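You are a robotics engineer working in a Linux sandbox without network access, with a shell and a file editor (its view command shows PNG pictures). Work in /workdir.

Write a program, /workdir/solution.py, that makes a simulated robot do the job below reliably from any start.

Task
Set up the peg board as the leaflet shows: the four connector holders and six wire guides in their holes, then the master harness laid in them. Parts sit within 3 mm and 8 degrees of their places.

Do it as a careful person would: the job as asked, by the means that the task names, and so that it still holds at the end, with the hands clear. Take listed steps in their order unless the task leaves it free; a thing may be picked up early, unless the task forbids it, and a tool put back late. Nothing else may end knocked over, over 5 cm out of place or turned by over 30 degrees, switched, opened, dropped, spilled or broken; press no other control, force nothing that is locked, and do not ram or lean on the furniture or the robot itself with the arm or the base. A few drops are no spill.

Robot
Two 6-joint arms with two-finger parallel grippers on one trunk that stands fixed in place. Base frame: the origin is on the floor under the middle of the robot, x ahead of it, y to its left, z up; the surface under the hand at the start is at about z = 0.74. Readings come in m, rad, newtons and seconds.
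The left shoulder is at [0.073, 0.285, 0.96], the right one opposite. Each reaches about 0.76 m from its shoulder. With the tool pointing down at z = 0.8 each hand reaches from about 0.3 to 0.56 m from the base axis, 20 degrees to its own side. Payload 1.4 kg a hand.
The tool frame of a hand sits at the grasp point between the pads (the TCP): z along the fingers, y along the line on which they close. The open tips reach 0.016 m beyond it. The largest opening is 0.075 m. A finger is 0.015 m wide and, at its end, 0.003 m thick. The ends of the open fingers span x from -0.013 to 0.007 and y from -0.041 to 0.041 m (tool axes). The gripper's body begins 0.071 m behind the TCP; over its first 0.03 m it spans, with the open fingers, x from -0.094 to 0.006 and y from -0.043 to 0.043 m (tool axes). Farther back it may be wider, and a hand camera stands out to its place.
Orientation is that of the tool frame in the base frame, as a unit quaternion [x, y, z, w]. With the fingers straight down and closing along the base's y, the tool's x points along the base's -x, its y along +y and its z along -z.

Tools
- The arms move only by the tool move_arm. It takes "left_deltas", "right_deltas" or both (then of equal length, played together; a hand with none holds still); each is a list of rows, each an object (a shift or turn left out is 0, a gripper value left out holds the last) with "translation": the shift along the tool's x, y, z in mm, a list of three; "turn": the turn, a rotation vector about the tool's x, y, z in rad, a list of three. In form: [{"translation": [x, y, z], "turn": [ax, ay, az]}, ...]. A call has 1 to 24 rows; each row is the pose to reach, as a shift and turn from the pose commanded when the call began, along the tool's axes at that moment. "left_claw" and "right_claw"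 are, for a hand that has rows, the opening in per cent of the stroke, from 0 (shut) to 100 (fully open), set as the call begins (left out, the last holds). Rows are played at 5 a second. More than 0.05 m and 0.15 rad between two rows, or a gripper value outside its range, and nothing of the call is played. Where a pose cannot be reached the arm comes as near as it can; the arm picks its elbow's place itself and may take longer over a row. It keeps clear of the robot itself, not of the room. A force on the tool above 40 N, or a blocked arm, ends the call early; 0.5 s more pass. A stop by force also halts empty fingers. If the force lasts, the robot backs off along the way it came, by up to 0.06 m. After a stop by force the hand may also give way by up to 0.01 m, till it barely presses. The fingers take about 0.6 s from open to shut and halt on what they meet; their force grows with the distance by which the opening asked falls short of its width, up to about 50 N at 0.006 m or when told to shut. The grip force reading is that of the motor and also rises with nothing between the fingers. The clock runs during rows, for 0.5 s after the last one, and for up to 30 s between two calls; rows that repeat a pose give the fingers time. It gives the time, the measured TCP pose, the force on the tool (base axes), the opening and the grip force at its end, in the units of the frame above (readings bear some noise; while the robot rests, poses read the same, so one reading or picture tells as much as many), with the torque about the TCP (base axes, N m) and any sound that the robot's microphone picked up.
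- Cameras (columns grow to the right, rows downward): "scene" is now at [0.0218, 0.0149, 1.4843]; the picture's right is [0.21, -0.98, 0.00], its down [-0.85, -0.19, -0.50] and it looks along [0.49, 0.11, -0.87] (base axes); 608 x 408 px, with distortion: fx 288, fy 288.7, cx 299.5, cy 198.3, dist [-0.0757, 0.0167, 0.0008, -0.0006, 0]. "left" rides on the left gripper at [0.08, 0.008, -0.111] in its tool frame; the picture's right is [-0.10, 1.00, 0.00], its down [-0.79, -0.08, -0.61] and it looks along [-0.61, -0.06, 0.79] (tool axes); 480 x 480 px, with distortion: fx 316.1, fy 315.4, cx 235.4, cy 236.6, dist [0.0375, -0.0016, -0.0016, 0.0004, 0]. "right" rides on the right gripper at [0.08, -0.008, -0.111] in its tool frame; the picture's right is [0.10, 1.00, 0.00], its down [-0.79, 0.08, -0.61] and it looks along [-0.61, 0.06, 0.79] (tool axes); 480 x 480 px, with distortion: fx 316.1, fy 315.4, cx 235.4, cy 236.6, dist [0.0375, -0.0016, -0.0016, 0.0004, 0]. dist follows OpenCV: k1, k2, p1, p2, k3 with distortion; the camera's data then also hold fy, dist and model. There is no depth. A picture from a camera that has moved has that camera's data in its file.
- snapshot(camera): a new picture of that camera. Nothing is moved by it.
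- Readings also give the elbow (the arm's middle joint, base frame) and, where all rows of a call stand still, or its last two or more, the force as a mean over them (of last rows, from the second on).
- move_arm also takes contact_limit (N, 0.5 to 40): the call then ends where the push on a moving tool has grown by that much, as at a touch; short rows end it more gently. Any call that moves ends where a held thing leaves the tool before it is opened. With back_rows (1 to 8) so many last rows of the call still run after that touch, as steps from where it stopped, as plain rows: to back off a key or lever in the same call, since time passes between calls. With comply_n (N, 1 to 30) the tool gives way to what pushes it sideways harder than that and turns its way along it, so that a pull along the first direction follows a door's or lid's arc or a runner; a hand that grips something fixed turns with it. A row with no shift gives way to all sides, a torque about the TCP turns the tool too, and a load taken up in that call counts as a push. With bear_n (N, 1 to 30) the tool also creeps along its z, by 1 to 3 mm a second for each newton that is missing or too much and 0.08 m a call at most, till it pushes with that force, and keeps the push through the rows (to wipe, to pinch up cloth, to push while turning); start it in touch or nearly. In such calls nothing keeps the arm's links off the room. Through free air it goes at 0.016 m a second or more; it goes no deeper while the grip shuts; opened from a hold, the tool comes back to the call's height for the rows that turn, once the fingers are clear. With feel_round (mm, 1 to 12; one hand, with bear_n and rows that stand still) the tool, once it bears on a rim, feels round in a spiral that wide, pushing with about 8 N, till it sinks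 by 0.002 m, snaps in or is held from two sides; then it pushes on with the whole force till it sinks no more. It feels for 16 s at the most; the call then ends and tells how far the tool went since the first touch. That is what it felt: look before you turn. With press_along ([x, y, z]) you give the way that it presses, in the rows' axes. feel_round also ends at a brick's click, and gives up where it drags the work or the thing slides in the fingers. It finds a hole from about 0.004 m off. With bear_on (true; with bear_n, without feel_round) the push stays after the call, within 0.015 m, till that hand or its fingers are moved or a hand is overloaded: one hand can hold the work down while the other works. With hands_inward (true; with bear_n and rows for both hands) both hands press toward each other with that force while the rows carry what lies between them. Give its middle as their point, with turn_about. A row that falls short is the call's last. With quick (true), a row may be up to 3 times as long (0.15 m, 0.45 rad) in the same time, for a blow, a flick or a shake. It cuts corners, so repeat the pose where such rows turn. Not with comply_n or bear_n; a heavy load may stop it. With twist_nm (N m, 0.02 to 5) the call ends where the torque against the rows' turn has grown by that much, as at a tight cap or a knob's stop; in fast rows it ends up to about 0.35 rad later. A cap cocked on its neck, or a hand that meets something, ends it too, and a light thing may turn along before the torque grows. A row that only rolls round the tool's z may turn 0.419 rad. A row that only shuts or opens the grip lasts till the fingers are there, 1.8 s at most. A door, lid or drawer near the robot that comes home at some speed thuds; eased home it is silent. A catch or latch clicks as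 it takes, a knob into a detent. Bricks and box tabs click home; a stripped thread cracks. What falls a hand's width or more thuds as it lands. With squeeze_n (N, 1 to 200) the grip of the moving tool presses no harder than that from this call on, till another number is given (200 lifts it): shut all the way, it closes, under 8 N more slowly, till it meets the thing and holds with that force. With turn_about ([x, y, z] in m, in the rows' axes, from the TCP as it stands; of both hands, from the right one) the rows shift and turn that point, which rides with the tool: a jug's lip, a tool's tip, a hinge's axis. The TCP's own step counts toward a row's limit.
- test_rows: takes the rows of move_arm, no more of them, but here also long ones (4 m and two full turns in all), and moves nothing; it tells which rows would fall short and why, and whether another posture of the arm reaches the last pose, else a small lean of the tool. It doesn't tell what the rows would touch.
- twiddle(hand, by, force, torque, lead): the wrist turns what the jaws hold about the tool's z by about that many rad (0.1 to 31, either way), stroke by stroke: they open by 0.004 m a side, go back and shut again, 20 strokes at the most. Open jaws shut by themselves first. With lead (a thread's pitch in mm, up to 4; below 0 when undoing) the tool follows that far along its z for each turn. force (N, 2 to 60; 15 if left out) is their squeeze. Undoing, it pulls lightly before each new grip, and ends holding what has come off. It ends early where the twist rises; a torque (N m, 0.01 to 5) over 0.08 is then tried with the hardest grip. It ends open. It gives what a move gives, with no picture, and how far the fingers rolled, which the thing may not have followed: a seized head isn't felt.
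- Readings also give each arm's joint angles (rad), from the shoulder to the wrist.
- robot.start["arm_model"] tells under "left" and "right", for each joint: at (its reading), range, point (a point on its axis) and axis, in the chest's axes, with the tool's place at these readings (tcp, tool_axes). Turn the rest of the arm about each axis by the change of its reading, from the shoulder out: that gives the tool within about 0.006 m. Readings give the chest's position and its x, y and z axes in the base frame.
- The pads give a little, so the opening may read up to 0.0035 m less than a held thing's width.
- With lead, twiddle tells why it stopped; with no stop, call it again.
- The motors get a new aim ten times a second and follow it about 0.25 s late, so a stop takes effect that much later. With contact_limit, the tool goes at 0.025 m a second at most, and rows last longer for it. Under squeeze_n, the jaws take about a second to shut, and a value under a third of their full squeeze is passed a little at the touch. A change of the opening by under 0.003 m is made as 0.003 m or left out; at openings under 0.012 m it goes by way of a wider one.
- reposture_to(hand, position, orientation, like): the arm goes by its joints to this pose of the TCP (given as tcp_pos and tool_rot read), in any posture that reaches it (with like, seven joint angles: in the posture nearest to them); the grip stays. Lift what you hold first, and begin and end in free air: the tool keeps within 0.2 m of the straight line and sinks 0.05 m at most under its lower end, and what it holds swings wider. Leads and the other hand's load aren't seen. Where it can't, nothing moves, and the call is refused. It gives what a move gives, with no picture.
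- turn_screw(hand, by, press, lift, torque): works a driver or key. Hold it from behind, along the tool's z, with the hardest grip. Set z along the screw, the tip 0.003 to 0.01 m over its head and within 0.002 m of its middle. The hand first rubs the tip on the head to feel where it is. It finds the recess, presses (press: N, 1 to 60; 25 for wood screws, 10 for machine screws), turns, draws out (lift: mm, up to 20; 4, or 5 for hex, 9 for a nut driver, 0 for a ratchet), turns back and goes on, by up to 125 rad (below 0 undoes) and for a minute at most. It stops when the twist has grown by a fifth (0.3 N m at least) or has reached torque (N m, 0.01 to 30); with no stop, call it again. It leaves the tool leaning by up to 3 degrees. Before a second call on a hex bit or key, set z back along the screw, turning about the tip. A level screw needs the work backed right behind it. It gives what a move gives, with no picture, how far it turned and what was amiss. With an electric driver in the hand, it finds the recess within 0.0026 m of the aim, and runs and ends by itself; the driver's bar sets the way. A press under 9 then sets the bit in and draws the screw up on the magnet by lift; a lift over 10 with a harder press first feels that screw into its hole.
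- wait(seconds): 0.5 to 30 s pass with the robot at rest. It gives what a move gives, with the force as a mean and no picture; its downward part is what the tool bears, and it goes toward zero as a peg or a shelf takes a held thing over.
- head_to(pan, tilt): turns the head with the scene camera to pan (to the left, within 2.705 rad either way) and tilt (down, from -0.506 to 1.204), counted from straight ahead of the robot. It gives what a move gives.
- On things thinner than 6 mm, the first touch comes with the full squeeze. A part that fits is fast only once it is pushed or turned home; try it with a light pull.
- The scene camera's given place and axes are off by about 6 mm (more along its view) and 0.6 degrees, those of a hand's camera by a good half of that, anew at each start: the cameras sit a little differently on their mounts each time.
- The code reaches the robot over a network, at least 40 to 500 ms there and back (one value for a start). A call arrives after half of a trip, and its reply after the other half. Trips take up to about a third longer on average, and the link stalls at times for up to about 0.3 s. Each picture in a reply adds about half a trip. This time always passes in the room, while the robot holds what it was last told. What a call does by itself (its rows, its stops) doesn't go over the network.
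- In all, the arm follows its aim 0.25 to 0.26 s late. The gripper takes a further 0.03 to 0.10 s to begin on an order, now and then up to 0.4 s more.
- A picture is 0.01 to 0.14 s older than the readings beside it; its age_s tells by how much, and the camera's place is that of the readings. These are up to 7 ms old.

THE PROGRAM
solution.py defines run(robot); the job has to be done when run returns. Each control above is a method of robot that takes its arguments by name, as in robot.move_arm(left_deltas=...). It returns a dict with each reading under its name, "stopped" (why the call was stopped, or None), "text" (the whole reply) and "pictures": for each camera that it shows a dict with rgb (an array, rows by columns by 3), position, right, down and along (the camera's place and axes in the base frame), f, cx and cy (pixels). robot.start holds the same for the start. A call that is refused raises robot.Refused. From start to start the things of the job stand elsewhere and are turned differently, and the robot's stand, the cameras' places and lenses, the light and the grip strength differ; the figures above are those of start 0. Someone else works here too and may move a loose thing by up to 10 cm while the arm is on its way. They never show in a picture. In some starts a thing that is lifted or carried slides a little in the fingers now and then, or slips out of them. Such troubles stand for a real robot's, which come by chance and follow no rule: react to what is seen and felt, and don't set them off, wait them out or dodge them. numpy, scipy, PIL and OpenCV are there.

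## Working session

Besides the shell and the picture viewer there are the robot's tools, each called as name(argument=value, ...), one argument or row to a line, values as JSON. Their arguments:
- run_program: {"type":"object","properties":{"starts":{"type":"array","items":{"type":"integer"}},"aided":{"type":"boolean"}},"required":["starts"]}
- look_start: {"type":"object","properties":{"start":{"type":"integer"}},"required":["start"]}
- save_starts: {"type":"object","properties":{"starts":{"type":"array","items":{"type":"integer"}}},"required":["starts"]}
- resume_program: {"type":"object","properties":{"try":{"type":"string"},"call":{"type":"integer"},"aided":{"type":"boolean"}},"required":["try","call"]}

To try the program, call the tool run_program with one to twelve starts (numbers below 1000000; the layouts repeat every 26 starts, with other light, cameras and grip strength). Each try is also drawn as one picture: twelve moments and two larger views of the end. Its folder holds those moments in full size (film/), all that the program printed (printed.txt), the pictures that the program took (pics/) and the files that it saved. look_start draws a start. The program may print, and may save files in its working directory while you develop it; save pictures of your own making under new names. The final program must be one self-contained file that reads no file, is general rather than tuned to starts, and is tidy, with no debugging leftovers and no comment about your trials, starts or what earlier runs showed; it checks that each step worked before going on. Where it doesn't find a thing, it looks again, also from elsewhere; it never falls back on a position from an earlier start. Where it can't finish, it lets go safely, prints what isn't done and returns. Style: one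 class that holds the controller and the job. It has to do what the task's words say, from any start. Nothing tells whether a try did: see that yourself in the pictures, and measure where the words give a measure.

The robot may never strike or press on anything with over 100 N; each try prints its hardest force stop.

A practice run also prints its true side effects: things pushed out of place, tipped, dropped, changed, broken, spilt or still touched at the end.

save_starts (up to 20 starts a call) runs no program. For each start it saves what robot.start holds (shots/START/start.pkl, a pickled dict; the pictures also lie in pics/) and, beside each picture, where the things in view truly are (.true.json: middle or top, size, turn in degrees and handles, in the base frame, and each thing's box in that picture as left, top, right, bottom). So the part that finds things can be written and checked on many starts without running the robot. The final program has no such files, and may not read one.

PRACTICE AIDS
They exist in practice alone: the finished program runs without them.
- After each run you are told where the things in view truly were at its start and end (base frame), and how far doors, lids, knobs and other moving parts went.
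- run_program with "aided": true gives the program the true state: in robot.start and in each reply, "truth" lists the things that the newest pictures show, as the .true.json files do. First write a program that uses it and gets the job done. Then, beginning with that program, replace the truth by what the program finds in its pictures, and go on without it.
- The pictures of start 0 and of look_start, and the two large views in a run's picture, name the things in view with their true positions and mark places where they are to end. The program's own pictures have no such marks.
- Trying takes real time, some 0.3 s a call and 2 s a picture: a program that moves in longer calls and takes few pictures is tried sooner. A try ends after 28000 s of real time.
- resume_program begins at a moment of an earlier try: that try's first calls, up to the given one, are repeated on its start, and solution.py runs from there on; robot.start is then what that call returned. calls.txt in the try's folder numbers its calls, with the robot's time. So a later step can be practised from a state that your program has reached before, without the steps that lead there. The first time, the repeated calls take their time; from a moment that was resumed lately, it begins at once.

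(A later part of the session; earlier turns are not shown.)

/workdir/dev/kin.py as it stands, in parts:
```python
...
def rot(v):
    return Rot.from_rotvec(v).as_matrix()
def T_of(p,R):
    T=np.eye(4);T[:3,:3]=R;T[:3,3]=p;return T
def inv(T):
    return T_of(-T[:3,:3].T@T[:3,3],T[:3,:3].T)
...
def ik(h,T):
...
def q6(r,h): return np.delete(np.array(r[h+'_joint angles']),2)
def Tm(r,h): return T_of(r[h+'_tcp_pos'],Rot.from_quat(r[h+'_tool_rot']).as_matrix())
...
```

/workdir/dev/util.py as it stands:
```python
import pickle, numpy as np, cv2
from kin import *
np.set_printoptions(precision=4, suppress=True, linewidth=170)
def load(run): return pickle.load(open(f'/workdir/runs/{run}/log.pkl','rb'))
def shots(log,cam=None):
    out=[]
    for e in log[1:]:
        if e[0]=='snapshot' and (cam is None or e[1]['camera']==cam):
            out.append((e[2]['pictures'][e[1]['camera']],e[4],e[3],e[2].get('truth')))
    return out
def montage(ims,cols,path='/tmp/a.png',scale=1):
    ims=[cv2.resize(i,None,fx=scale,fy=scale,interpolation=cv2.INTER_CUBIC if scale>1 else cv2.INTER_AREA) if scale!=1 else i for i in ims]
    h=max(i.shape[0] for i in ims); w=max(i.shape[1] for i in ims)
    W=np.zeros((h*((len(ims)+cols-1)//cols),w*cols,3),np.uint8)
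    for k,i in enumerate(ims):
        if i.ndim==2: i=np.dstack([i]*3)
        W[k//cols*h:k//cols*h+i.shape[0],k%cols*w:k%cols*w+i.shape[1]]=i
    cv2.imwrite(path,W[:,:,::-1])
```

View /tmp/a.png

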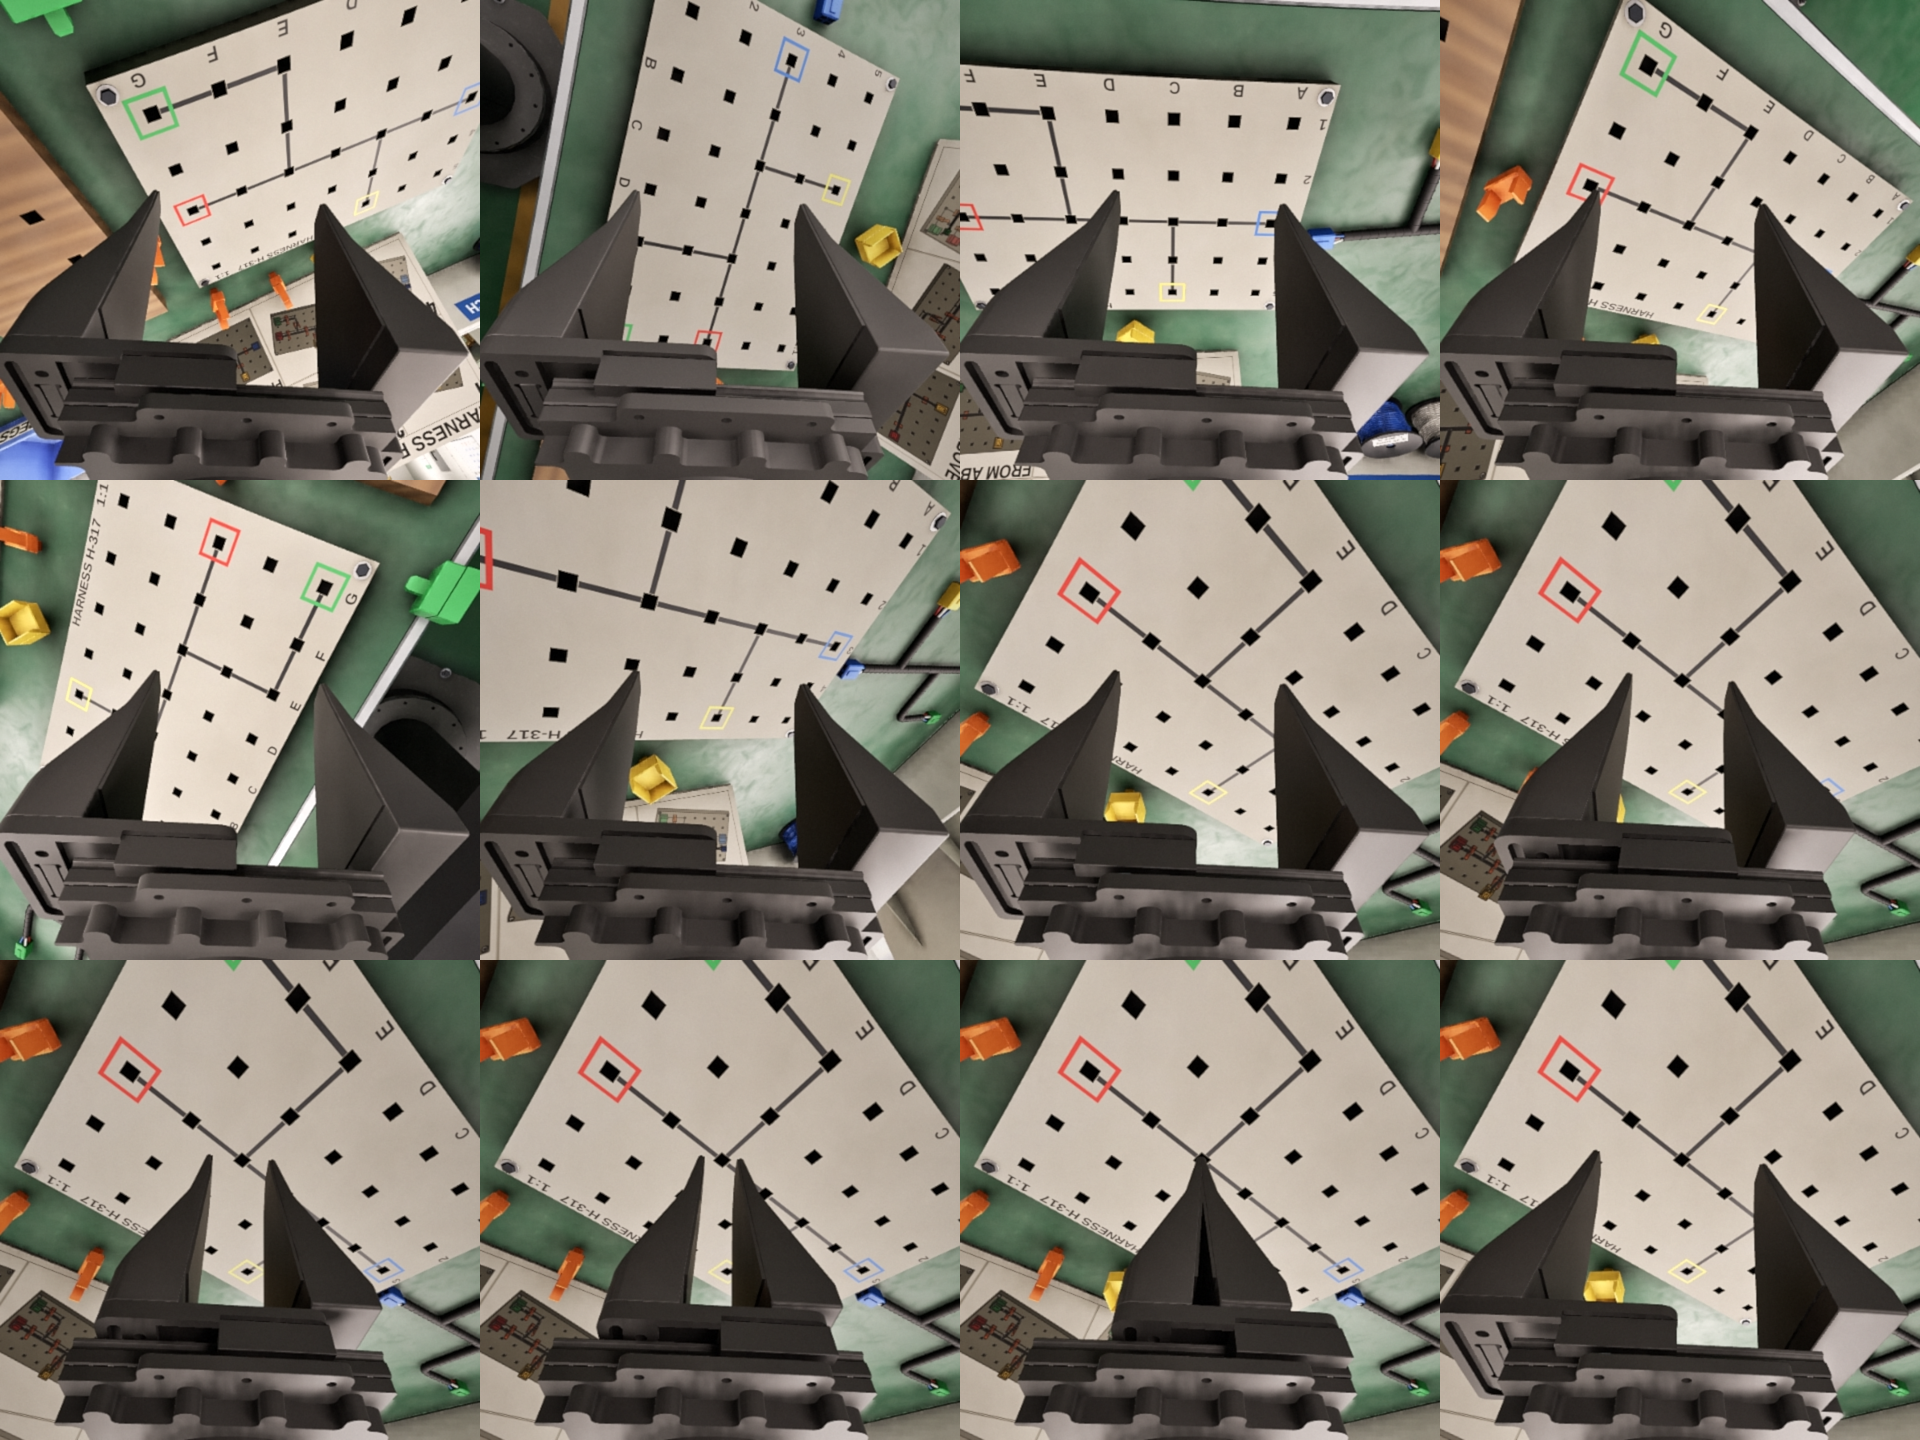

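```bash
cd /workdir/dev; cat > cal.py <<'EOF'
from util import *
from scipy.optimize import least_squares
from scipy.spatial import cKDTree
import itertools
def K_of(p): return np.array([[p['f'],0,p['cx']],[0,p['fy'],p['cy']],[0,0,1]])
def C_of(p):
    R=np.array([p['right'],p['down'],p['along']]).T; u,_,vt=np.linalg.svd(R)
    return T_of(p['position'],u@vt)
def proj(p,C,X):
    Xc=(np.asarray(X)-C[:3,3])@C[:3,:3]; x=Xc[...,0]/Xc[...,2]; y=Xc[...,1]/Xc[...,2]
    k1,k2,p1,p2,k3=p['dist']; r2=x*x+y*y; g=1+k1*r2+k2*r2*r2
    return np.stack([p['f']*(x*g+2*p1*x*y+p2*(r2+2*x*x))+p['cx'],p['fy']*(y*g+p1*(r2+2*y*y)+2*p2*x*y)+p['cy']],-1)
def rays(p,uv):
    n=cv2.undistortPoints(np.asarray(uv,float).reshape(-1,1,2),K_of(p),np.array(p['dist'])).reshape(-1,2)
    return np.c_[n,np.ones(len(n))]
def holes(rgb,k=31):
    g=rgb.max(2).astype(np.float32)
    bg=cv2.morphologyEx(cv2.GaussianBlur(g,(0,0),1),cv2.MORPH_CLOSE,np.ones((k,k),np.uint8))
    r=g/np.maximum(bg,1)
    m=((r<(0.22 if k>20 else 0.45))&(bg>60)).astype(np.uint8)
    n,lab,st,c=cv2.connectedComponentsWithStats(m)
    out=[]
    for i in range(1,n):
        x,y,w,h,a=st[i]
        if a<(8 if k>20 else 3) or a>900 or x<2 or y<2 or x+w>g.shape[1]-2 or y+h>g.shape[0]-2: continue
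        sl=np.s_[max(0,y-6):y+h+6,max(0,x-6):x+w+6]
        b=(lab[sl]==i).astype(np.uint8)
        ring=cv2.dilate(b,np.ones((9,9)))-cv2.dilate(b,np.ones((5,5)))
        if (r[sl][ring>0]>0.7).mean()<0.62: continue
        d=cv2.dilate(b,np.ones((3,3)))>0
        top=0.3 if k>20 else 0.7
        wgt=np.clip((top-r[sl])/(top-0.12),0,1)*d
        yy,xx=np.mgrid[:b.shape[0],:b.shape[1]]
        out.append([(wgt*xx).sum()/wgt.sum()+sl[1].start,(wgt*yy).sum()/wgt.sum()+sl[0].start,wgt.sum()])
    return np.array(out).reshape(-1,3)
GRID=np.array([[(r-2)*0.05,(3-c)*0.05,0] for r in range(5) for c in range(7)])
def pert(C,x): return C@T_of(x[3:6],rot(x[:3]))
def register(p,C,X,H,rng=8):
    best=None; D=rays(p,H[:,:2]); tree=cKDTree(H[:,:2])
    a=np.radians(np.arange(-rng,rng+.1,1.0))
    for x in itertools.product(a,a,a[::2]):
        C2=pert(C,np.r_[x,0,0,0]); d,_=tree.query(proj(p,C2,X))
        sc=np.exp(-d*d/50).sum()
        if best is None or sc>best[0]: best=(sc,C2)
    C2=best[1]
    for thr in(9,5,2.5,1.2):
        d,j=tree.query(proj(p,C2,X)); m=d<thr
        if m.sum()<6: return None
        r=least_squares(lambda x:(proj(p,pert(C2,x),X[m])-H[j[m],:2]).ravel(),np.zeros(6),loss='soft_l1',f_scale=0.5); C2=pert(C2,r.x)
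    return C2,np.where(m)[0],H[j[m]],np.sqrt((r.fun**2).mean())
if __name__=='__main__':
  for run in ('005_start2','005_start6','005_start29'):
    L=load(run); st=[t for t in L[0][2]['truth'] if t['name']=='peg stand'][0]['centre']
    p=shots(L,'scene')[0][0]; H=holes(p['rgb'],11)
    C=C_of(p); D=rays(p,H[:,:2])@C[:3,:3].T; P=C[:3,3]+D*((0.76-C[2,3])/D[:,2])[:,None]
    P=P[(abs(P[:,0]-st[0])<0.14)&(abs(P[:,1]-st[1]-0.3)<0.19)]
    print(run,st,len(P),P.mean(0)); 
    if run=='005_start2': print(P[np.lexsort((P[:,1],np.round(P[:,0]/0.05+0.3)))][:,:2].T)
    bc=np.array([st[0],st[1]+0.3,0.76]); res={}
    for h in ('right','left'):
        res[h]=[]
        for p,r,cmd,_ in shots(L,h):
            H=holes(p['rgb']); C=C_of(p); o=register(p,C,GRID+bc,H)
            if o is None: print('fail'); continue
            T=Tm(r,h); Tt=o[0]@inv(C)@T; E=inv(T)@Tt
            if run=='005_start2': print(h,len(H),len(o[1]),round(o[3],2),np.round((Tt[:3,3]-T[:3,3])*1000,1),np.round(np.degrees(Rot.from_matrix(E[:3,:3]).as_rotvec()),2), np.round(np.degrees(ik(h,Tt)-q6(r,h)),2) if ik(h,Tt) is not None else None, np.round(q6(r,h),2))
            res[h].append(dict(p={k:v for k,v in p.items() if k!='rgb'},r=r,cmd=cmd[h],C=o[0],idx=o[1],uv=o[2],rms=o[3]))
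    pickle.dump((bc,res),open(f'/tmp/cal_{run}.pkl','wb'))
EOF
time python3 cal.py
```

```text
005_start2 [0.435, -0.38, 0.75] 42 [ 0.4255 -0.0883  0.76  ]
[[ 0.3092  0.3114  0.3323  0.332   0.3319  0.3321  0.3314  0.3534  0.3312  0.331   0.3305  0.3301  0.3831  0.3828  0.3831  0.3824  0.3818  0.3813  0.3805  0.4353
   0.4346  0.4331  0.433   0.4328  0.4325  0.4323  0.4862  0.4858  0.485   0.4849  0.4837  0.5049  0.4836  0.4833  0.5374  0.5371  0.5357  0.5353  0.5345  0.5347
   0.5347  0.5606]
 [ 0.0948 -0.2556 -0.2326 -0.1989 -0.1819 -0.1653 -0.1313 -0.1309 -0.0799 -0.0286  0.0221  0.0736 -0.2329 -0.1818 -0.1305 -0.0797 -0.0286  0.0226  0.0738 -0.2323
  -0.1811 -0.1301 -0.079  -0.0281  0.0233  0.0739 -0.2323 -0.1813 -0.13   -0.0789 -0.0278 -0.027   0.0234  0.0742 -0.2317 -0.1804 -0.1298 -0.0783 -0.0269  0.0239
   0.0745 -0.2536]]
right 39 31 0.06 [ 1.5 -9.1  1. ] [ 0.22 -1.38  2.2 ] [-1.84 -1.04  0.96 -0.61  0.25  0.62] [0.1  0.01 2.24 0.63 1.28 0.41]
right 35 30 0.17 [ 2.1 -7.4  2.2] [-1.9  -0.96  1.85] [-0.76 -2.21  1.96 -1.29  0.99  1.66] [0.42 0.05 2.16 0.58 1.21 1.72]
right 35 28 0.18 [ 2.8 -2.5 -1. ] [-0.29 -2.27  2.9 ] [-0.26 -2.22  3.55 -3.13  1.25  2.84] [0.7  0.67 1.2  1.3  1.49 0.71]
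right 35 25 0.06 [ 4.5 -8.6 -0.7] [ 1.76 -1.16  2.99] [-1.08 -0.69  0.7  -1.46  1.58  2.22] [ 0.2   0.56  1.49  1.25  1.34 -0.29]
right 33 26 0.04 [-0.6 -3.2  2.7] [1.76 0.5  3.82] [ 0.09 -1.17  1.05 -1.22  1.36  3.3 ] [ 0.85  0.17  2.02  0.9   2.01 -1.03]
right 33 24 0.08 [  4.2 -10.8  -1.4] [ 1.92 -1.31  1.66] [-1.09 -1.12  1.62 -1.7   1.8   1.14] [ 0.27  0.7   1.36  1.03  1.14 -0.07]
right 37 30 0.13 [ 4.3 -6.5  2.3] [1.76 1.04 3.3 ] [-0.49 -0.56  0.39 -1.29  1.27  3.02] [ 0.33  0.61  1.47  1.05  1.41 -1.41]
right 35 27 0.11 [ 1.2 -2.6 -0.4] [-1.39 -1.72  2.65] [ 0.11 -2.25  3.08 -2.64  1.33  2.42] [0.91 0.36 1.65 1.13 1.77 1.3 ]
right 34 27 0.06 [ 0.8 -7.2  2.2] [-0.99 -1.29  2.42] [-1.12 -1.82  1.96 -1.34  0.38  1.77] [0.39 0.07 2.36 0.18 1.31 1.25]
right 33 27 0.05 [ 4.4 -3.2 -1. ] [ 0.83 -2.19  3.33] [-0.54 -1.76  2.46 -2.72  1.27  2.62] [0.63 0.65 1.38 1.23 1.61 0.18]
right 35 26 0.05 [ 1.9 -6.6  2.1] [ 1.79 -0.45  2.87] [-0.83 -1.28  0.92 -0.85  1.41  2.1 ] [ 0.45  0.18  1.95  0.92  1.48 -0.43]
right 36 31 0.08 [ 2.8 -5.4  0.7] [-0.92 -2.02  2.52] [-0.69 -2.32  2.6  -2.19  1.13  2.01] [0.59 0.27 1.69 1.08 1.53 0.96]
right 41 27 0.1 [ 3.2 -3.2  0.6] [-0.43 -2.08  3.55] [-0.57 -1.98  2.2  -2.41  0.86  2.71] [0.49 0.37 1.62 1.15 1.69 0.61]
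right 31 24 0.14 [-1.3 -2.9  0.8] [-1.55 -1.45  2.3 ] [ 0.38 -2.51  3.69 -2.89  1.19  2.37] [0.95 0.42 1.63 0.9  1.73 1.41]
right 36 23 0.11 [ 4.7 -5.2  0.2] [-0.18 -2.15  3.86] [-0.78 -1.69  2.08 -2.35  1.28  2.62] [0.51 0.42 1.73 1.   1.72 0.67]
right 35 28 0.14 [ 4.6 -2.2 -0.9] [ 0.91 -2.29  3.58] [-0.47 -1.63  2.26 -2.83  1.34  2.79] [0.62 0.65 1.32 1.31 1.72 0.13]
right 39 29 0.07 [ 0.9 -3.7  2.5] [ 1.15 -1.11  3.02] [-0.43 -1.39  1.41 -1.34  0.96  2.39] [ 0.55  0.38  1.79  0.83  1.75 -0.14]
right 31 25 0.07 [ 3.3 -4.8  1.4] [-1.91 -1.37  2.7 ] [-0.4  -2.28  2.91 -2.78  1.16  1.95] [0.64 0.38 1.8  0.91 1.75 1.49]
right 41 29 0.05 [ 4.1 -7.2  1.7] [ 2.15 -0.22  2.94] [-0.77 -0.68  0.52 -1.35  1.49  2.36] [ 0.21  0.62  1.34  1.17  1.37 -0.73]
right 24 18 0.13 [ 2.2 -6.1 -0.2] [-1.48 -1.03  1.8 ] [-0.59 -1.34  1.7  -1.81  0.88  1.5 ] [0.12 0.51 1.78 0.87 1.28 1.45]
right 36 27 0.08 [ 3.6 -7.7 -0.3] [ 0.86 -1.61  2.84] [-1.11 -0.95  1.21 -1.28  1.2   2.08] [0.26 0.51 1.7  0.91 1.18 0.2 ]
right 30 27 0.1 [0.5 0.2 0.8] [ 2.17 -0.86  3.6 ] [ 0.12 -1.49  2.09 -2.53  1.32  3.08] [ 0.8   0.65  1.37  1.18  1.94 -0.56]
right 35 30 0.11 [ 2.6 -3.  -0.6] [ 0.1  -2.45  2.2 ] [-0.1  -2.29  3.46 -3.03  1.47  1.95] [0.69 0.65 1.23 1.32 1.66 0.61]
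right 30 21 0.08 [ 1.9 -5.2  1.6] [-2.   -0.82  2.31] [-0.3  -2.04  2.71 -2.43  1.13  1.85] [0.46 0.44 1.71 0.92 1.62 1.8 ]
right 34 28 0.12 [ 1.6 -2.7  3.5] [ 1.99 -0.05  3.21] [-0.19 -1.13  1.1  -1.69  1.25  2.82] [ 0.46  0.5   1.46  1.06  1.74 -0.92]
right 42 31 0.09 [ 0.9 -7.8  1.6] [ 0.45 -1.47  1.65] [-1.33 -1.8   1.43 -0.57  0.56  0.63] [ 0.4  -0.06  2.3   0.53  1.44  0.42]
right 33 26 0.04 [ 3.7 -6.   1.4] [ 1.52 -1.26  2.98] [-0.89 -1.35  1.52 -1.89  1.01  2.08] [ 0.42  0.57  1.57  1.    1.56 -0.26]
right 30 25 0.11 [ 4.1 -5.9  1.3] [ 1.54 -1.25  2.98] [-0.82 -1.22  1.44 -1.82  1.13  2.06] [ 0.42  0.57  1.56  1.    1.56 -0.26]
right 27 25 0.14 [ 3.9 -6.   1.4] [ 1.5  -1.22  2.96] [-0.88 -1.28  1.51 -1.79  1.11  2.18] [ 0.42  0.57  1.56  1.    1.56 -0.26]
right 30 24 0.04 [ 3.8 -6.   1.3] [ 1.5  -1.21  2.95] [-0.85 -1.26  1.49 -1.78  1.11  2.06] [ 0.42  0.57  1.56  1.    1.56 -0.26]
right 33 25 0.05 [ 3.9 -6.   1.4] [ 1.48 -1.18  2.95] [-0.85 -1.2   1.38 -1.71  1.1   2.06] [ 0.42  0.57  1.56  1.    1.56 -0.26]
right 33 27 0.16 [ 3.7 -6.2  1.3] [ 1.48 -1.18  2.95] [-0.81 -1.13  1.36 -1.74  1.21  2.09] [ 0.42  0.57  1.56  1.    1.56 -0.26]
left 34 28 0.07 [5.7 0.9 0.8] [1.45 1.   2.82] [-0.63  2.18 -3.54  2.98 -0.23 -2.92] [ 0.84  0.55  1.37  1.13  1.88 -0.76]
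left 37 26 0.08 [ 3.4  2.7 -8. ] [-2.13 -1.1   3.67] [-0.55  2.17 -2.35  2.43  0.24 -3.74] [1.   0.21 2.13 0.28 1.79 1.87]
left 37 28 0.08 [ 4.6  1.6 -3.8] [-1.66 -0.72  2.08] [-0.32  2.03 -3.03  2.77  0.46 -2.63] [0.76 0.41 1.76 0.51 1.48 1.67]
left 36 26 0.07 [ 1.3 -0.7 -4.8] [-1.91 -0.06  2.98] [-0.13  2.43 -3.17  2.64 -0.16 -2.75] [0.88 0.41 1.75 0.66 1.78 1.7 ]
left 36 25 0.1 [ 4.4  4.9 -4.9] [-1.31  1.34  2.37] [-0.61  1.66 -1.83  2.01  0.07 -2.54] [1.07 0.55 1.48 0.77 1.74 0.62]
left 29 21 0.05 [ 4.   0.1 -2. ] [-1.49 -0.65  1.86] [-0.25  1.87 -3.13  3.01  0.26 -2.49] [0.48 0.39 1.93 0.43 1.27 1.78]
left 40 31 0.21 [ 4.  -1.5  1.3] [-0.88  0.31  1.52] [-0.1   1.88 -3.29  2.46  0.01 -1.86] [0.7  0.5  1.51 0.89 1.3  1.19]
left 30 26 0.06 [ 4.6 -0.2  0.2] [-1.27  0.33  2.1 ] [-0.26  4.22 -7.79  4.88 -0.01 -2.39] [0.76 0.91 0.89 1.35 1.58 1.28]
left 27 20 0.09 [-0.1  1.9 -5.1] [-2.16  0.    3.36] [-0.05  2.87 -4.11  3.32  0.14 -2.87] [1.17 0.73 1.12 1.2  1.8  1.54]
left 26 19 0.12 [ 2.6  4.  -0.9] [0.02 1.77 1.53] [-0.57  1.65 -2.17  2.47 -0.07 -2.27] [ 0.53  0.26  1.95  0.66  1.44 -0.07]
left 36 28 0.08 [ 2.   2.7 -3.5] [-1.06  1.27  3.33] [-0.19  3.35 -5.48  3.72 -0.11 -3.06] [0.99 0.95 0.76 1.24 1.87 0.77]
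left 38 31 0.09 [ 0.5  1.6 -2.7] [-2.07  0.27  2.26] [-0.08  1.74 -2.26  2.58  0.39 -2.75] [0.63 0.08 2.15 0.51 1.33 1.26]
left 30 24 0.12 [ 6.2  2.6 -0.7] [1.23 0.83 1.28] [-0.51  3.12 -5.57  4.22 -0.22 -2.28] [ 0.5   0.83  1.08  1.06  1.27 -0.92]
left 26 19 0.04 [ 4.4 -2.6  2.9] [-1.05 -0.03  2.21] [ 0.19  3.45 -6.95  4.51  0.17 -2.45] [0.48 0.86 1.08 1.27 1.23 1.4 ]
left 29 25 0.1 [ 3.7  4.2 -2.3] [-0.05  2.01  2.14] [-0.59  1.9  -2.5   2.59 -0.21 -2.63] [0.94 0.56 1.4  0.95 1.59 0.1 ]
left 37 27 0.05 [ 3.6  0.8 -1.3] [-1.59 -0.43  2.06] [-0.21  2.47 -4.04  3.28  0.38 -2.76] [0.56 0.52 1.44 0.93 1.25 1.56]
left 34 26 0.09 [ 6.7  3.9 -2.9] [0.97 1.49 3.17] [-0.97  1.4  -1.64  1.84 -0.55 -3.22] [ 1.1   0.53  1.61  0.66  2.04 -0.43]
left 35 28 0.12 [8.5 6.1 1.4] [-0.35  0.96  1.84] [-0.87  3.11 -5.84  3.72  0.37 -2.7 ] [ 0.52  0.84  0.91  1.33  1.45 -0.07]
left 31 23 0.1 [ 6.6  5.3 -2.1] [1.37 1.58 2.78] [-1.42  1.48 -1.42  1.67 -0.63 -3.71] [ 0.96  0.07  2.16  0.56  1.84 -0.6 ]
left 30 25 0.18 [8.7 1.4 0.2] [1.45 0.95 2.87] [-1.31  1.78 -2.4   1.91 -0.46 -3.29] [ 1.06  0.33  1.77  0.87  2.07 -0.84]
left 29 25 0.09 [10.2  5.4 -0.6] [0.87 1.4  2.28] [-1.05  2.15 -3.35  2.77  0.25 -3.27] [ 0.84  0.66  1.29  1.01  1.62 -0.75]
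left 33 21 0.11 [ 5.2  5.  -1.6] [-1.3   0.58  2.02] [-0.51  3.2  -6.16  4.64  0.45 -3.2 ] [0.59 0.96 0.9  1.06 1.14 0.82]
left 28 23 0.12 [ 7.3  3.8 -0.6] [1.57 0.85 1.75] [-0.83  3.93 -7.1   4.9  -0.29 -2.51] [ 0.62  0.95  0.88  1.26  1.61 -0.83]
left 32 29 0.07 [ 3.2  3.4 -3.3] [-2.1  -0.05  2.55] [-0.44  2.21 -3.31  3.22  0.35 -3.07] [0.76 0.48 1.66 0.71 1.48 1.37]
left 35 29 0.13 [ 1.   2.5 -4.2] [-1.71  1.1   1.97] [-0.19  1.75 -2.3   2.55  0.16 -2.41] [0.67 0.42 1.85 0.47 1.48 0.91]
left 33 26 0.11 [ 2.8  1.8 -2.7] [-1.43  0.77  2.63] [-0.23  3.16 -5.4   3.84  0.07 -2.65] [0.94 0.9  0.91 1.18 1.63 1.04]
left 35 27 0.15 [6.8 4.9 0.9] [-0.09  1.52  1.87] [-0.8   3.36 -6.36  4.43 -0.03 -2.58] [0.72 0.98 0.84 1.31 1.58 0.04]
left 34 25 0.08 [6.4 5.  0.9] [-0.1   1.56  1.88] [-0.76  3.43 -6.35  4.51 -0.02 -2.59] [0.72 0.98 0.84 1.31 1.58 0.04]
left 34 23 0.08 [6.3 5.1 0.9] [-0.1   1.58  1.89] [-0.74  3.44 -6.35  4.57 -0.02 -2.57] [0.72 0.98 0.84 1.31 1.58 0.04]
left 33 25 0.13 [6.4 5.1 0.9] [-0.08  1.59  1.93] [-0.85  3.44 -6.32  4.56  0.02 -2.61] [0.72 0.98 0.84 1.31 1.58 0.04]
left 34 26 0.14 [6.3 5.1 1. ] [-0.1   1.6   1.93] [-0.82  3.38 -6.19  4.5   0.04 -2.58] [0.72 0.98 0.84 1.31 1.58 0.04]
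left 34 26 0.06 [6.3 5.  0.9] [-0.13  1.6   1.91] [-0.75  3.5  -6.46  4.53  0.07 -2.64] [0.72 0.98 0.84 1.31 1.58 0.04]
005_start6 [0.435, -0.28, 0.75] 38 [0.4258 0.0355 0.76  ]
005_start29 [0.435, -0.48, 0.75] 47 [ 0.4299 -0.1854  0.76  ]
real	0m30.331s
user	0m30.295s
sys	0m0.272s
```

```bash
cd /workdir/dev; cat > cal2.py <<'EOF'
from cal import *
def qfine(h,r):
    q=q6(r,h); T=Tm(r,h)
    e=np.r_[T[:3,3]-fk(h,q)[:3,3],0,0,0]; J=jac(h,q)[:3]
    return q+J.T@np.linalg.solve(J@J.T+np.eye(3)*0.01,e[:3])
def grav(h,q):
    T,ps,ax,Ts=fk(h,q,True)
    coms=[ps[1],(ps[1]+ps[2])/2,(ps[2]+ps[3])/2,(ps[3]+ps[4])/2,ps[5],(T@[-0.035,0,-0.09,1])[:3]]
    m=[0,1.4,1.0,0.45,0.4,0.7]
    return np.array([sum(m[k]*9.81*np.cross(coms[k]-ps[i],[0,0,-1])@ax[i] for k in range(i,6)) for i in range(6)])
def mount(h):
    s=1 if h=='left' else -1
    al=np.array([-0.6095,-0.0598*s,0.7905]); ri=np.array([-0.0977*s,0.9952,0]); al/=np.linalg.norm(al); ri-=al*(ri@al); ri/=np.linalg.norm(ri)
    return T_of([0.0803,0.008*s,-0.111],np.array([ri,np.cross(al,ri),al]).T)
if __name__=='__main__':
  for run in ('005_start2','005_start6','005_start29'):
    bc,res=pickle.load(open(f'/tmp/cal_{run}.pkl','rb'))
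    for h in res:
        D=[d for d in res[h][:27] if len(d['idx'])>15]
        Q=[qfine(h,d['r']) for d in D]; G=[grav(h,q) for q in Q]; E=[ik(h,d['cmd'])-q for d,q in zip(D,Q)]
        M=mount(h)
        for opts in (['off','cam'],['off','cam','grav'],['off','cam','grav','back'],['off','cam','grav','gain'],['off','cam','grav','base'],['off','cam','grav','base','gain','back']):
            def unpack(x): return dict(zip(['off','cam','grav','back','gain','base'],x[:36].reshape(6,6))),x[36]
            def f(x,raw=False):
                P,sc=unpack(x); P={k:(v if k in opts else 0*v) for k,v in P.items()}
                out=[]
                for d,q,g,e in zip(D,Q,G,E):
                    C=pert(np.eye(4),P['base'])@fk(h,q+P['off']+P['grav']*g*0.1+P['back']*np.tanh(e/0.004)+P['gain']*(q-Q0))@pert(M,P['cam'])
                    Cm=d['C'].copy(); Cm[:3,3]=bc+(Cm[:3,3]-bc)*(1+sc)
                    X=inv(C@inv(M))@Cm@inv(M)
                    out.append(np.r_[X[:3,3]*1000,Rot.from_matrix(X[:3,:3]).as_rotvec()*200])
                if raw: return np.array(out)
                return np.r_[np.ravel(out),x*3]
            r=least_squares(f,np.zeros(37),loss='soft_l1'); o=f(r.x,True); P,sc=unpack(r.x)
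            print(run,h,len(D),opts,'rms',np.round(np.median(abs(o),0)*1.48,2),'scale',round(sc,4))
            if len(opts) in(6,3): 
                for k in opts: print('      ',k,np.round(P[k]*1000,1))
EOF
time python3 cal2.py
```

```text
005_start2 right 27 ['off', 'cam'] rms [2.56 2.6  0.95 1.34 1.31 3.76] scale -0.0065
005_start2 right 27 ['off', 'cam', 'grav'] rms [1.8  1.65 0.86 0.93 1.35 4.16] scale -0.0107
       off [ -4.  -29.7 -41.6 -36.5  24.8  19.2]
       cam [ 2.9 -9.3 17.   0.1  1.2  0. ]
       grav [  -0.    18.   135.7 -296.1 -226.  -369.7]
005_start2 right 27 ['off', 'cam', 'grav', 'back'] rms [1.48 1.3  0.65 0.84 0.99 1.66] scale -0.0146
005_start2 right 27 ['off', 'cam', 'grav', 'gain'] rms [1.4  1.24 0.64 1.35 1.48 3.06] scale -0.0178
005_start2 right 27 ['off', 'cam', 'grav', 'base'] rms [0.59 1.08 0.51 1.02 0.63 3.82] scale 0.0028
005_start2 right 27 ['off', 'cam', 'grav', 'base', 'gain', 'back'] rms [0.38 0.86 0.32 1.02 0.63 0.93] scale -0.0029
       off [  5.9  28.3 -24.9 -34.4  22.7  30.9]
       cam [  3.6 -15.7  26.6   1.7   1.6  -1.2]
       grav [  -0.    -9.    72.4    4.4 -236.5   90. ]
       base [  5.  -18.2   9.5  13.   -4.7   3.6]
       gain [ -3.8   3.1   0.4  20.8 -14.6   5.8]
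       back [-2.3 -0.7 -1.1  3.7  1.8 14.8]
005_start2 left 27 ['off', 'cam'] rms [2.11 3.81 1.73 1.89 1.4  4.32] scale 0.0258
005_start2 left 27 ['off', 'cam', 'grav'] rms [1.85 3.27 0.87 1.87 2.01 4.24] scale 0.0136
       off [ -11.3   60.3 -212.9   47.    -1.4  -25.3]
       cam [ -5.6 -16.8  18.6   2.5  -0.8  -5.2]
       grav [  -0.   -20.2  295.8    5.2 -483.9 -188.8]
005_start2 left 27 ['off', 'cam', 'grav', 'back'] rms [2.03 2.51 0.73 1.35 1.71 2.81] scale 0.0121
005_start2 left 27 ['off', 'cam', 'grav', 'gain'] rms [1.34 2.34 1.05 1.26 1.1  4.26] scale 0.0258
005_start2 left 27 ['off', 'cam', 'grav', 'base'] rms [1.57 1.38 1.06 0.9  1.07 4.73] scale -0.0063
005_start2 left 27 ['off', 'cam', 'grav', 'base', 'gain', 'back'] rms [1.03 0.76 0.49 0.91 0.99 2.46] scale -0.0079
       off [ -7.8  -8.8   1.4  39.7 -11.8 -22.1]
       cam [ -3.7 -15.6  15.4   2.5  -0.5  -2.6]
       grav [  0.   33.6  -1.  279.4  21.7  61.5]
       base [ -5.5 -25.9  -3.7  36.7 -12.   -7.2]
       gain [  1.1 -16.4  -1.5  15.7  -2.6   4.3]
       back [-2.5 -1.6 -1.8  5.1  3.5 14. ]
005_start6 right 26 ['off', 'cam'] rms [2.67 1.87 1.35 1.93 2.46 7.99] scale 0.0172
005_start6 right 26 ['off', 'cam', 'grav'] rms [2.93 1.16 1.24 1.72 2.69 8.81] scale 0.0116
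       off [ -18.5   55.  -104.    73.1   50.7  -21.9]
       cam [ 1.1 22.7 -9.6 -3.5  0.8 -3.5]
       grav [   -0.    -18.7    86.   -131.   -463.3 -3797.7]
005_start6 right 26 ['off', 'cam', 'grav', 'back'] rms [2.75 1.92 0.61 2.45 1.88 1.7 ] scale 0.0016
005_start6 right 26 ['off', 'cam', 'grav', 'gain'] rms [2.72 0.93 1.03 1.64 2.68 5.3 ] scale 0.0161
005_start6 right 26 ['off', 'cam', 'grav', 'base'] rms [1.59 1.36 0.98 1.35 1.6  7.7 ] scale -0.0011
005_start6 right 26 ['off', 'cam', 'grav', 'base', 'gain', 'back'] rms [1.29 0.95 0.62 1.31 1.46 1.26] scale -0.0164
       off [ 13.5  15.  -97.6  53.2  51.3   3.2]
       cam [-1.6  3.8  6.7  1.5  2.5 -1.3]
       grav [   0.   -27.   212.6  112.7  -90.2 -133.3]
       base [ -3.8   5.3  15.9  10.2 -10.6  -2.2]
       gain [-12.6  15.9   4.5  35.9   3.6   7.1]
       back [ 1.  -2.8 -3.1  4.3  5.9 32.2]
005_start6 left 27 ['off', 'cam'] rms [1.84 2.06 2.24 3.07 1.5  9.69] scale 0.0178
005_start6 left 27 ['off', 'cam', 'grav'] rms [1.65 1.96 1.77 1.86 1.93 9.81] scale 0.0176
       off [  3.4 -11.7 -73.9  -5.1  -8.9  -5.8]
       cam [-0.4 -1.5  6.1 -0.1 -9.1 -7.4]
       grav [   0.    15.2  107.8 -212.9 -362.8 -313.2]
005_start6 left 27 ['off', 'cam', 'grav', 'back'] rms [1.68 1.84 1.04 1.72 1.1  2.17] scale 0.0044
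005_start6 left 27 ['off', 'cam', 'grav', 'gain'] rms [1.45 1.68 1.1  1.18 2.03 5.15] scale 0.0115
005_start6 left 27 ['off', 'cam', 'grav', 'base'] rms [1.72 2.11 1.77 1.25 2.4  9.71] scale 0.0115
005_start6 left 27 ['off', 'cam', 'grav', 'base', 'gain', 'back'] rms [0.77 1.41 0.65 1.   1.27 2.17] scale -0.0149
       off [ -6.4 -31.2  26.8   7.3 -21.9 -19.8]
       cam [ -6.2 -11.3  15.9   2.2  -6.   -3.5]
       grav [ -0.   59.8 -70.1  93.9 108.6 -27. ]
       base [ -7.4 -29.6  -2.9  28.3 -16.1 -13.6]
       gain [-14.5 -32.5  -4.5   5.1   4.1  10. ]
       back [ 1.2 -2.5 -2.3  9.9 10.2 30. ]
005_start29 right 27 ['off', 'cam'] rms [2.85 2.14 1.98 1.32 1.73 6.17] scale 0.0174
005_start29 right 27 ['off', 'cam', 'grav'] rms [1.97 2.36 1.07 1.87 1.69 6.5 ] scale 0.0124
       off [ -29.    51.4 -131.2   74.3   -8.    -7.5]
       cam [-0.3  4.8 -5.3 -2.9 -2.9  3.8]
       grav [  -0.   -23.1  130.9 -191.  -451.6 -191. ]
005_start29 right 27 ['off', 'cam', 'grav', 'back'] rms [2.07 2.39 1.12 1.92 2.04 0.73] scale 0.013
005_start29 right 27 ['off', 'cam', 'grav', 'gain'] rms [2.43 2.12 1.22 1.4  1.84 3.29] scale 0.0144
005_start29 right 27 ['off', 'cam', 'grav', 'base'] rms [1.69 1.74 0.71 1.27 1.55 5.9 ] scale -0.007
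005_start29 right 27 ['off', 'cam', 'grav', 'base', 'gain', 'back'] rms [0.91 1.28 0.64 1.37 1.67 0.65] scale -0.0203
       off [ -3.9  19.3   5.8  10.1 -13.1  12.3]
       cam [ 0.4 -8.9  8.4  1.3  1.8  2.6]
       grav [   0.   -32.1   61.6 -107.2 -143.4   58.7]
       base [ -1.  -11.5   4.1  28.6  -7.5  -4.5]
       gain [ -2.8  10.3 -27.3 -14.6 -15.5   1. ]
       back [ 0.2 -0.6  1.8  5.5  6.1 28. ]
005_start29 left 26 ['off', 'cam'] rms [2.38 2.65 1.39 2.14 3.51 7.03] scale 0.023
005_start29 left 26 ['off', 'cam', 'grav'] rms [2.2  2.59 1.06 2.49 2.58 7.29] scale 0.025
       off [ 10.2   2.2 -78.9  14.9  38.   16. ]
       cam [ -8.5   5.1 -15.9  -2.1  -5.8  -0.2]
       grav [   0.     9.9   93.5  -26.3 -616.8 -134.1]
005_start29 left 26 ['off', 'cam', 'grav', 'back'] rms [0.99 1.04 0.98 1.29 1.77 3.68] scale 0.0083
005_start29 left 26 ['off', 'cam', 'grav', 'gain'] rms [2.75 2.8  1.13 2.2  2.03 4.25] scale -0.0101
005_start29 left 26 ['off', 'cam', 'grav', 'base'] rms [2.71 2.37 0.84 2.72 1.92 7.25] scale 0.0051
005_start29 left 26 ['off', 'cam', 'grav', 'base', 'gain', 'back'] rms [1.2  1.11 0.79 1.06 1.02 2.96] scale -0.0194
       off [ 13.7 125.6 -76.6 -24.2  25.2  21.1]
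       cam [ -7.1  10.1 -18.8  -0.4  -1.7   3.9]
       grav [ -0.  -79.6 173.8 -52.1 -56.1   8.2]
       base [-23.2 -35.6 -24.9  31.6 -25.5   8.9]
       gain [-27.8  24.1 -14.8  19.7  -9.8  -2.9]
       back [ 0.9  0.3 -0.1  8.7  9.3 23.1]
real	1m16.889s
user	1m17.022s
sys	0m0.028s
```

```bash
cd /workdir/dev; cat > fr.py <<'EOF'
from cal2 import *
for run in ('005_start2','005_start6','005_start29'):
    L=load(run)
    for h in ('right','left'):
        E=[];TAU=[];G=[];DQ=[];prev=None;kind=[]
        for e in L[1:]:
            if (e[0]=='reposture_to' and e[1]['hand']==h) or (e[0]=='move_arm' and h+'_deltas' in e[1]):
                r=e[2]; q=q6(r,h); qc=ik(h,e[3][h])
                if prev is not None and qc is not None:
                    E.append(qc-q); TAU.append(jac(h,q).T@np.r_[r[h+'_contact_force'],r[h+'_moment']]); G.append(grav(h,q)); DQ.append(q-prev); kind.append(e[0]=='reposture_to')
                prev=q
        E,TAU,G,DQ,kind=map(np.array,(E,TAU,G,DQ,kind))
        print(run,h,'kp',np.round([np.polyfit(E[:,j],TAU[:,j],1) for j in range(6)],2).T.tolist())
        o=[]
        for j in range(6):
            m=kind&(abs(DQ[:,j])>0.06); s=np.sign(DQ[m,j])
            A=np.c_[s,np.ones(m.sum()),G[m,j],s*abs(G[m,j])] if j in(1,2) else np.c_[s,np.ones(m.sum()),G[m,j],0*s]
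            c=np.linalg.lstsq(A,E[m,j]*1000,rcond=1e-6)[0]; o.append(np.r_[c,np.std(A@c-E[m,j]*1000),abs(G[m,j]).mean()])
        print(np.round(o,1).T)
EOF
python3 fr.py
```

```text
005_start2 right kp [[-22.66, 16.18, -79.32, 23.95, -2.25, -0.39], [-0.02, 0.23, -0.27, 0.04, -0.0, 0.01]]
[[  0.4   8.8   1.9  27.   17.1  67.4]
 [ -0.1   4.2 -47.5   0.6   3.9   7.3]
 [  0.   -0.8   9.2 -49.6 -83.5 600.1]
 [  0.    1.2   2.9   0.    0.    0. ]
 [  5.6   3.    4.   10.9  16.1  10.9]
 [  0.    8.3   5.    0.2   0.1   0. ]]
005_start2 left kp [[-26.21, 24.35, -92.36, 41.46, -3.18, -0.12], [0.0, 0.12, 0.07, 0.11, 0.03, -0.0]]
[[ -2.8  14.7 -13.3  33.7  34.7  52.8]
 [ -0.1  -1.2 -18.7  -3.5   0.4  -4.6]
 [  0.   -0.    3.1   7.7  -8.5 -92.4]
 [  0.    0.8   5.9   0.    0.    0. ]
 [  7.    3.4   5.9  14.   12.3  24. ]
 [  0.    9.5   5.3   0.4   0.1   0. ]]
005_start6 right kp [[-25.23, 20.49, -84.94, 35.0, -3.19, -0.09], [-0.02, 0.27, -0.05, 0.12, 0.02, 0.01]]
[[ -2.7  16.5  70.7  19.2  20.4  66.2]
 [  2.6   3.2 -30.9   7.6   3.1   4.3]
 [  0.   -0.6   5.4 -33.  -81.8 308.3]
 [  0.    0.5 -11.    0.    0.    0. ]
 [  7.8   4.    4.3  15.5  14.5  15.1]
 [  0.    9.5   5.1   0.3   0.1   0. ]]
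005_start6 left kp [[-22.1, 18.59, -86.11, 32.77, -2.29, -0.46], [0.0, 0.32, -0.24, -0.18, 0.02, -0.01]]
[[ -3.3   7.2  15.9  29.   32.7  59.1]
 [ -0.7  -3.9  -5.9  -4.7  -0.8  -1.4]
 [  0.    0.4   0.2   0.3 -27.1 -59.3]
 [  0.    1.2   0.4   0.    0.    0. ]
 [  6.5   3.1   4.3  11.4  14.6  19. ]
 [  0.    8.6   5.1   0.3   0.1   0. ]]
005_start29 right kp [[-20.11, 4.05, -73.06, 23.32, -3.05, -0.0], [-0.01, 0.18, -0.22, -0.03, 0.02, 0.01]]
[[ -0.5  -0.8  16.6  26.5  27.1  60.6]
 [  0.1   4.1 -22.4  -0.1   1.3   1.2]
 [  0.   -0.9   4.3 -35.2 -34.8 120.9]
 [  0.    2.2  -0.6   0.    0.    0. ]
 [  3.6   4.6   2.9  11.2  13.5  16.3]
 [  0.    7.5   4.9   0.2   0.1   0. ]]
005_start29 left kp [[-49.66, 26.44, -94.21, 36.75, -2.89, -0.65], [-0.11, 0.19, 0.08, 0.46, 0.01, 0.0]]
[[ -5.4  -1.3  25.4  32.1  32.7  51. ]
 [ -0.1  -6.4 -83.3   7.8  -2.1   4.2]
 [  0.    0.4  14.8 -12.9 -21.  145.7]
 [  0.    2.3  -1.3   0.    0.    0. ]
 [  9.3   5.1   4.    8.7  17.5  22. ]
 [  0.   11.    5.5   0.5   0.2   0. ]]
```

```bash
cd /workdir/dev; cat > fr.py <<'EOF'
from cal2 import *
# mount as reported
for h in ('right','left'):
    Ms=[]
    for s in range(20):
        d=pickle.load(open(f'/workdir/shots/{s}/start.pkl','rb'))
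        m=d['arm_model'][h]; T=fk(h,np.delete(m['at'],2)); Ms.append(inv(T)@C_of(d['pictures'][h]))
    Ms=np.array(Ms); print(h); print(Ms.mean(0)); print(Ms.std(0).max(0))
L=load('005_start2'); h='right'
for p,r,cmd,_ in shots(L,h)[:32]:
    T=C_of(p)@inv(mount(h)); q=ik(h,T); qc=ik(h,cmd[h])
    print(np.round((qc-q6(r,h))*1000), np.round((qc-q)*1000), p['age_s'], r[h+'_contact_force'], r[h+'_moment'])
EOF
python3 fr.py
```

```text
right
[[ 0.0972 -0.7871 -0.6091  0.0806]
 [ 0.9953  0.0768  0.0596 -0.0079]
 [-0.0001 -0.612   0.7909 -0.111 ]
 [ 0.      0.      0.      1.    ]]
[0.0009 0.0009 0.0009 0.0006]
left
[[-0.0978 -0.7871 -0.6091  0.0803]
 [ 0.9952 -0.0773 -0.0598  0.008 ]
 [-0.0001 -0.612   0.7909 -0.1108]
 [ 0.      0.      0.      1.    ]]
[0.0009 0.0009 0.0008 0.0007]
[  6. -20.  17. -53. -13.  42.] [ -1. -21.  19. -35. -14.  26.] 0.033 [3.0, -0.6, 0.4] [-0.06, 0.06, 0.03]
[  3.  15. -18. -11. -13.  75.] [  0.   9. -10. -13. -14.  39.] 0.024 [-3.3, -2.3, -1.8] [-0.08, 0.01, 0.0]
[ -2.  22. -24.  43.  17. -53.] [ -2.  16. -16.  23.  11. -33.] 0.034 [-6.1, -4.1, -0.5] [0.06, -0.04, -0.02]
[ 10. -22.  12. -16. -32. -78.] [  5. -24.  17. -17. -22. -41.] 0.028 [5.6, -0.3, 1.0] [-0.03, 0.03, -0.03]
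[  5. -19.  15. -34.  58. -49.] [  1. -20.  16. -23.  35. -26.] 0.039 [1.8, 1.4, -0.3] [0.0, 0.07, -0.06]
[ 10.  14. -17.  29. -71.  65.] [  6.  10.  -5.  14. -46.  43.] 0.036 [-5.4, -1.9, -0.8] [0.01, -0.09, 0.01]
[  9. -26.  19.   1.  24. -76.] [  7. -26.  18.  -1.  14. -48.] 0.036 [6.4, 0.8, 0.6] [0.06, 0.03, -0.05]
[ -0. -22.  14.   8.  16.  63.] [  1. -26.  21.   4.  11.  38.] 0.034 [0.9, 2.8, -0.7] [0.07, -0.03, 0.05]
[ -4. -14.  10. -72. -44. -16.] [ -4. -15.  15. -45. -32. -12.] 0.018 [3.5, 1.7, -0.1] [-0.08, 0.1, -0.03]
[  1.  20. -23.  50.  20. -50.] [  0.  17. -15.  25.  13. -29.] 0.025 [-4.5, -3.5, -0.6] [0.04, 0.0, -0.04]
[ -2. -10.  15. -41. -19. -47.] [ -3. -13.  17. -28. -15. -30.] 0.039 [1.7, 1.3, -0.2] [-0.06, 0.06, -0.01]
[  4.  17. -16.  23.  12.  74.] [  4.  11. -10.  14.   8.  44.] 0.019 [-3.1, -2.7, -1.7] [0.06, -0.03, 0.04]
[ -4.  17. -24.  18.  18. -61.] [ -5.  12. -17.  14.  11. -39.] 0.047 [-4.2, -2.6, -2.6] [0.07, -0.02, -0.03]
[ -7.  13.  13. -25.  17.  75.] [ -7.   7.  22. -21.  15.  44.] 0.021 [1.4, 1.2, 1.2] [-0.04, 0.08, 0.01]
[  5. -21.   6.  19. -15. -72.] [  4. -22.  11.  12. -12. -39.] 0.043 [3.2, 2.6, 0.5] [-0.01, -0.08, -0.02]
[  0.  14. -12.  37.  14. -53.] [ -1.  10.  -6.  19.  10. -36.] 0.027 [-4.6, -3.1, -1.5] [0.06, -0.02, -0.04]
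[ -4. -19.  22. -59.  11. -28.] [ -5. -23.  23. -37.  10. -18.] 0.029 [2.7, 2.6, 0.3] [0.02, 0.09, -0.04]
[  5.   9. -17.  16.  -1.  74.] [  5.   4. -11.  10.  -2.  33.] 0.045 [-3.1, -2.8, -1.4] [0.04, -0.01, 0.03]
[ -1.  17. -11.  14. -23. -71.] [ -2.  13.  -7.   7. -19. -42.] 0.04 [-5.9, -1.4, -1.3] [-0.03, -0.04, 0.0]
[ -7. -25.   9. -20. -15.  70.] [ -8. -25.  15. -17. -14.  37.] 0.026 [5.2, 1.5, -0.6] [-0.1, 0.05, 0.06]
[  4. -16. -18.  16. -17. -79.] [  1. -21. -13.  11. -17. -48.] 0.04 [-1.3, -0.6, -0.9] [-0.04, -0.05, -0.01]
[-14.  21. -20.  39.  75. -58.] [ -8.  19. -16.  22.  46. -35.] 0.017 [-5.4, -4.3, -1.2] [0.09, 0.0, -0.04]
[ -5.   5. -14.  17. -28.  78.] [ -5.  -0.  -7.   9. -17.  46.] 0.035 [-4.3, -1.6, -2.4] [0.02, -0.06, 0.05]
[ -0. -23.  15. -42. -13.  78.] [  1. -27.  22. -30.  -9.  47.] 0.032 [3.9, 1.3, -0.1] [-0.08, 0.05, -0.01]
[-10.  17. -14.  11.  12. -67.] [ -9.  14. -11.   7.   9. -38.] 0.02 [-6.2, -2.3, -1.7] [0.06, -0.05, 0.01]
[ -7. -16.  14. -47. -21.  69.] [ -9. -20.  17. -31. -16.  38.] 0.047 [2.6, 2.2, 0.1] [-0.06, 0.06, 0.05]
[  7.  15. -21.  14.   9.  -8.] [  6.  11. -15.  11.   8.  -8.] 0.047 [-4.6, -2.2, -0.8] [0.06, -0.01, -0.04]
[  7.  15. -14.   5.   9.  -5.] [  6.  13. -12.   4.   8.  -4.] 0.025 [-5.1, -2.2, -0.6] [0.05, -0.04, -0.05]
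[  6.  15. -14.   7.   9.  -5.] [  5.  13. -12.   5.   8.  -5.] 0.033 [-3.0, -1.7, -1.0] [0.01, 0.01, 0.03]
[  6.  15. -14.   7.   9.  -5.] [  5.  12. -11.   5.   8.  -5.] 0.041 [-2.5, -1.8, -0.1] [0.02, 0.01, -0.03]
[  6.  15. -14.   7.   9.  -5.] [  5.  12. -11.   6.   8.  -5.] 0.043 [-3.2, -0.9, 0.8] [0.01, 0.06, -0.05]
[  6.  15. -14.   7.   9.  -5.] [ 4. 11. -9.  5.  7. -5.] 0.028 [-2.0, -1.4, -0.6] [0.05, -0.01, 0.01]
```

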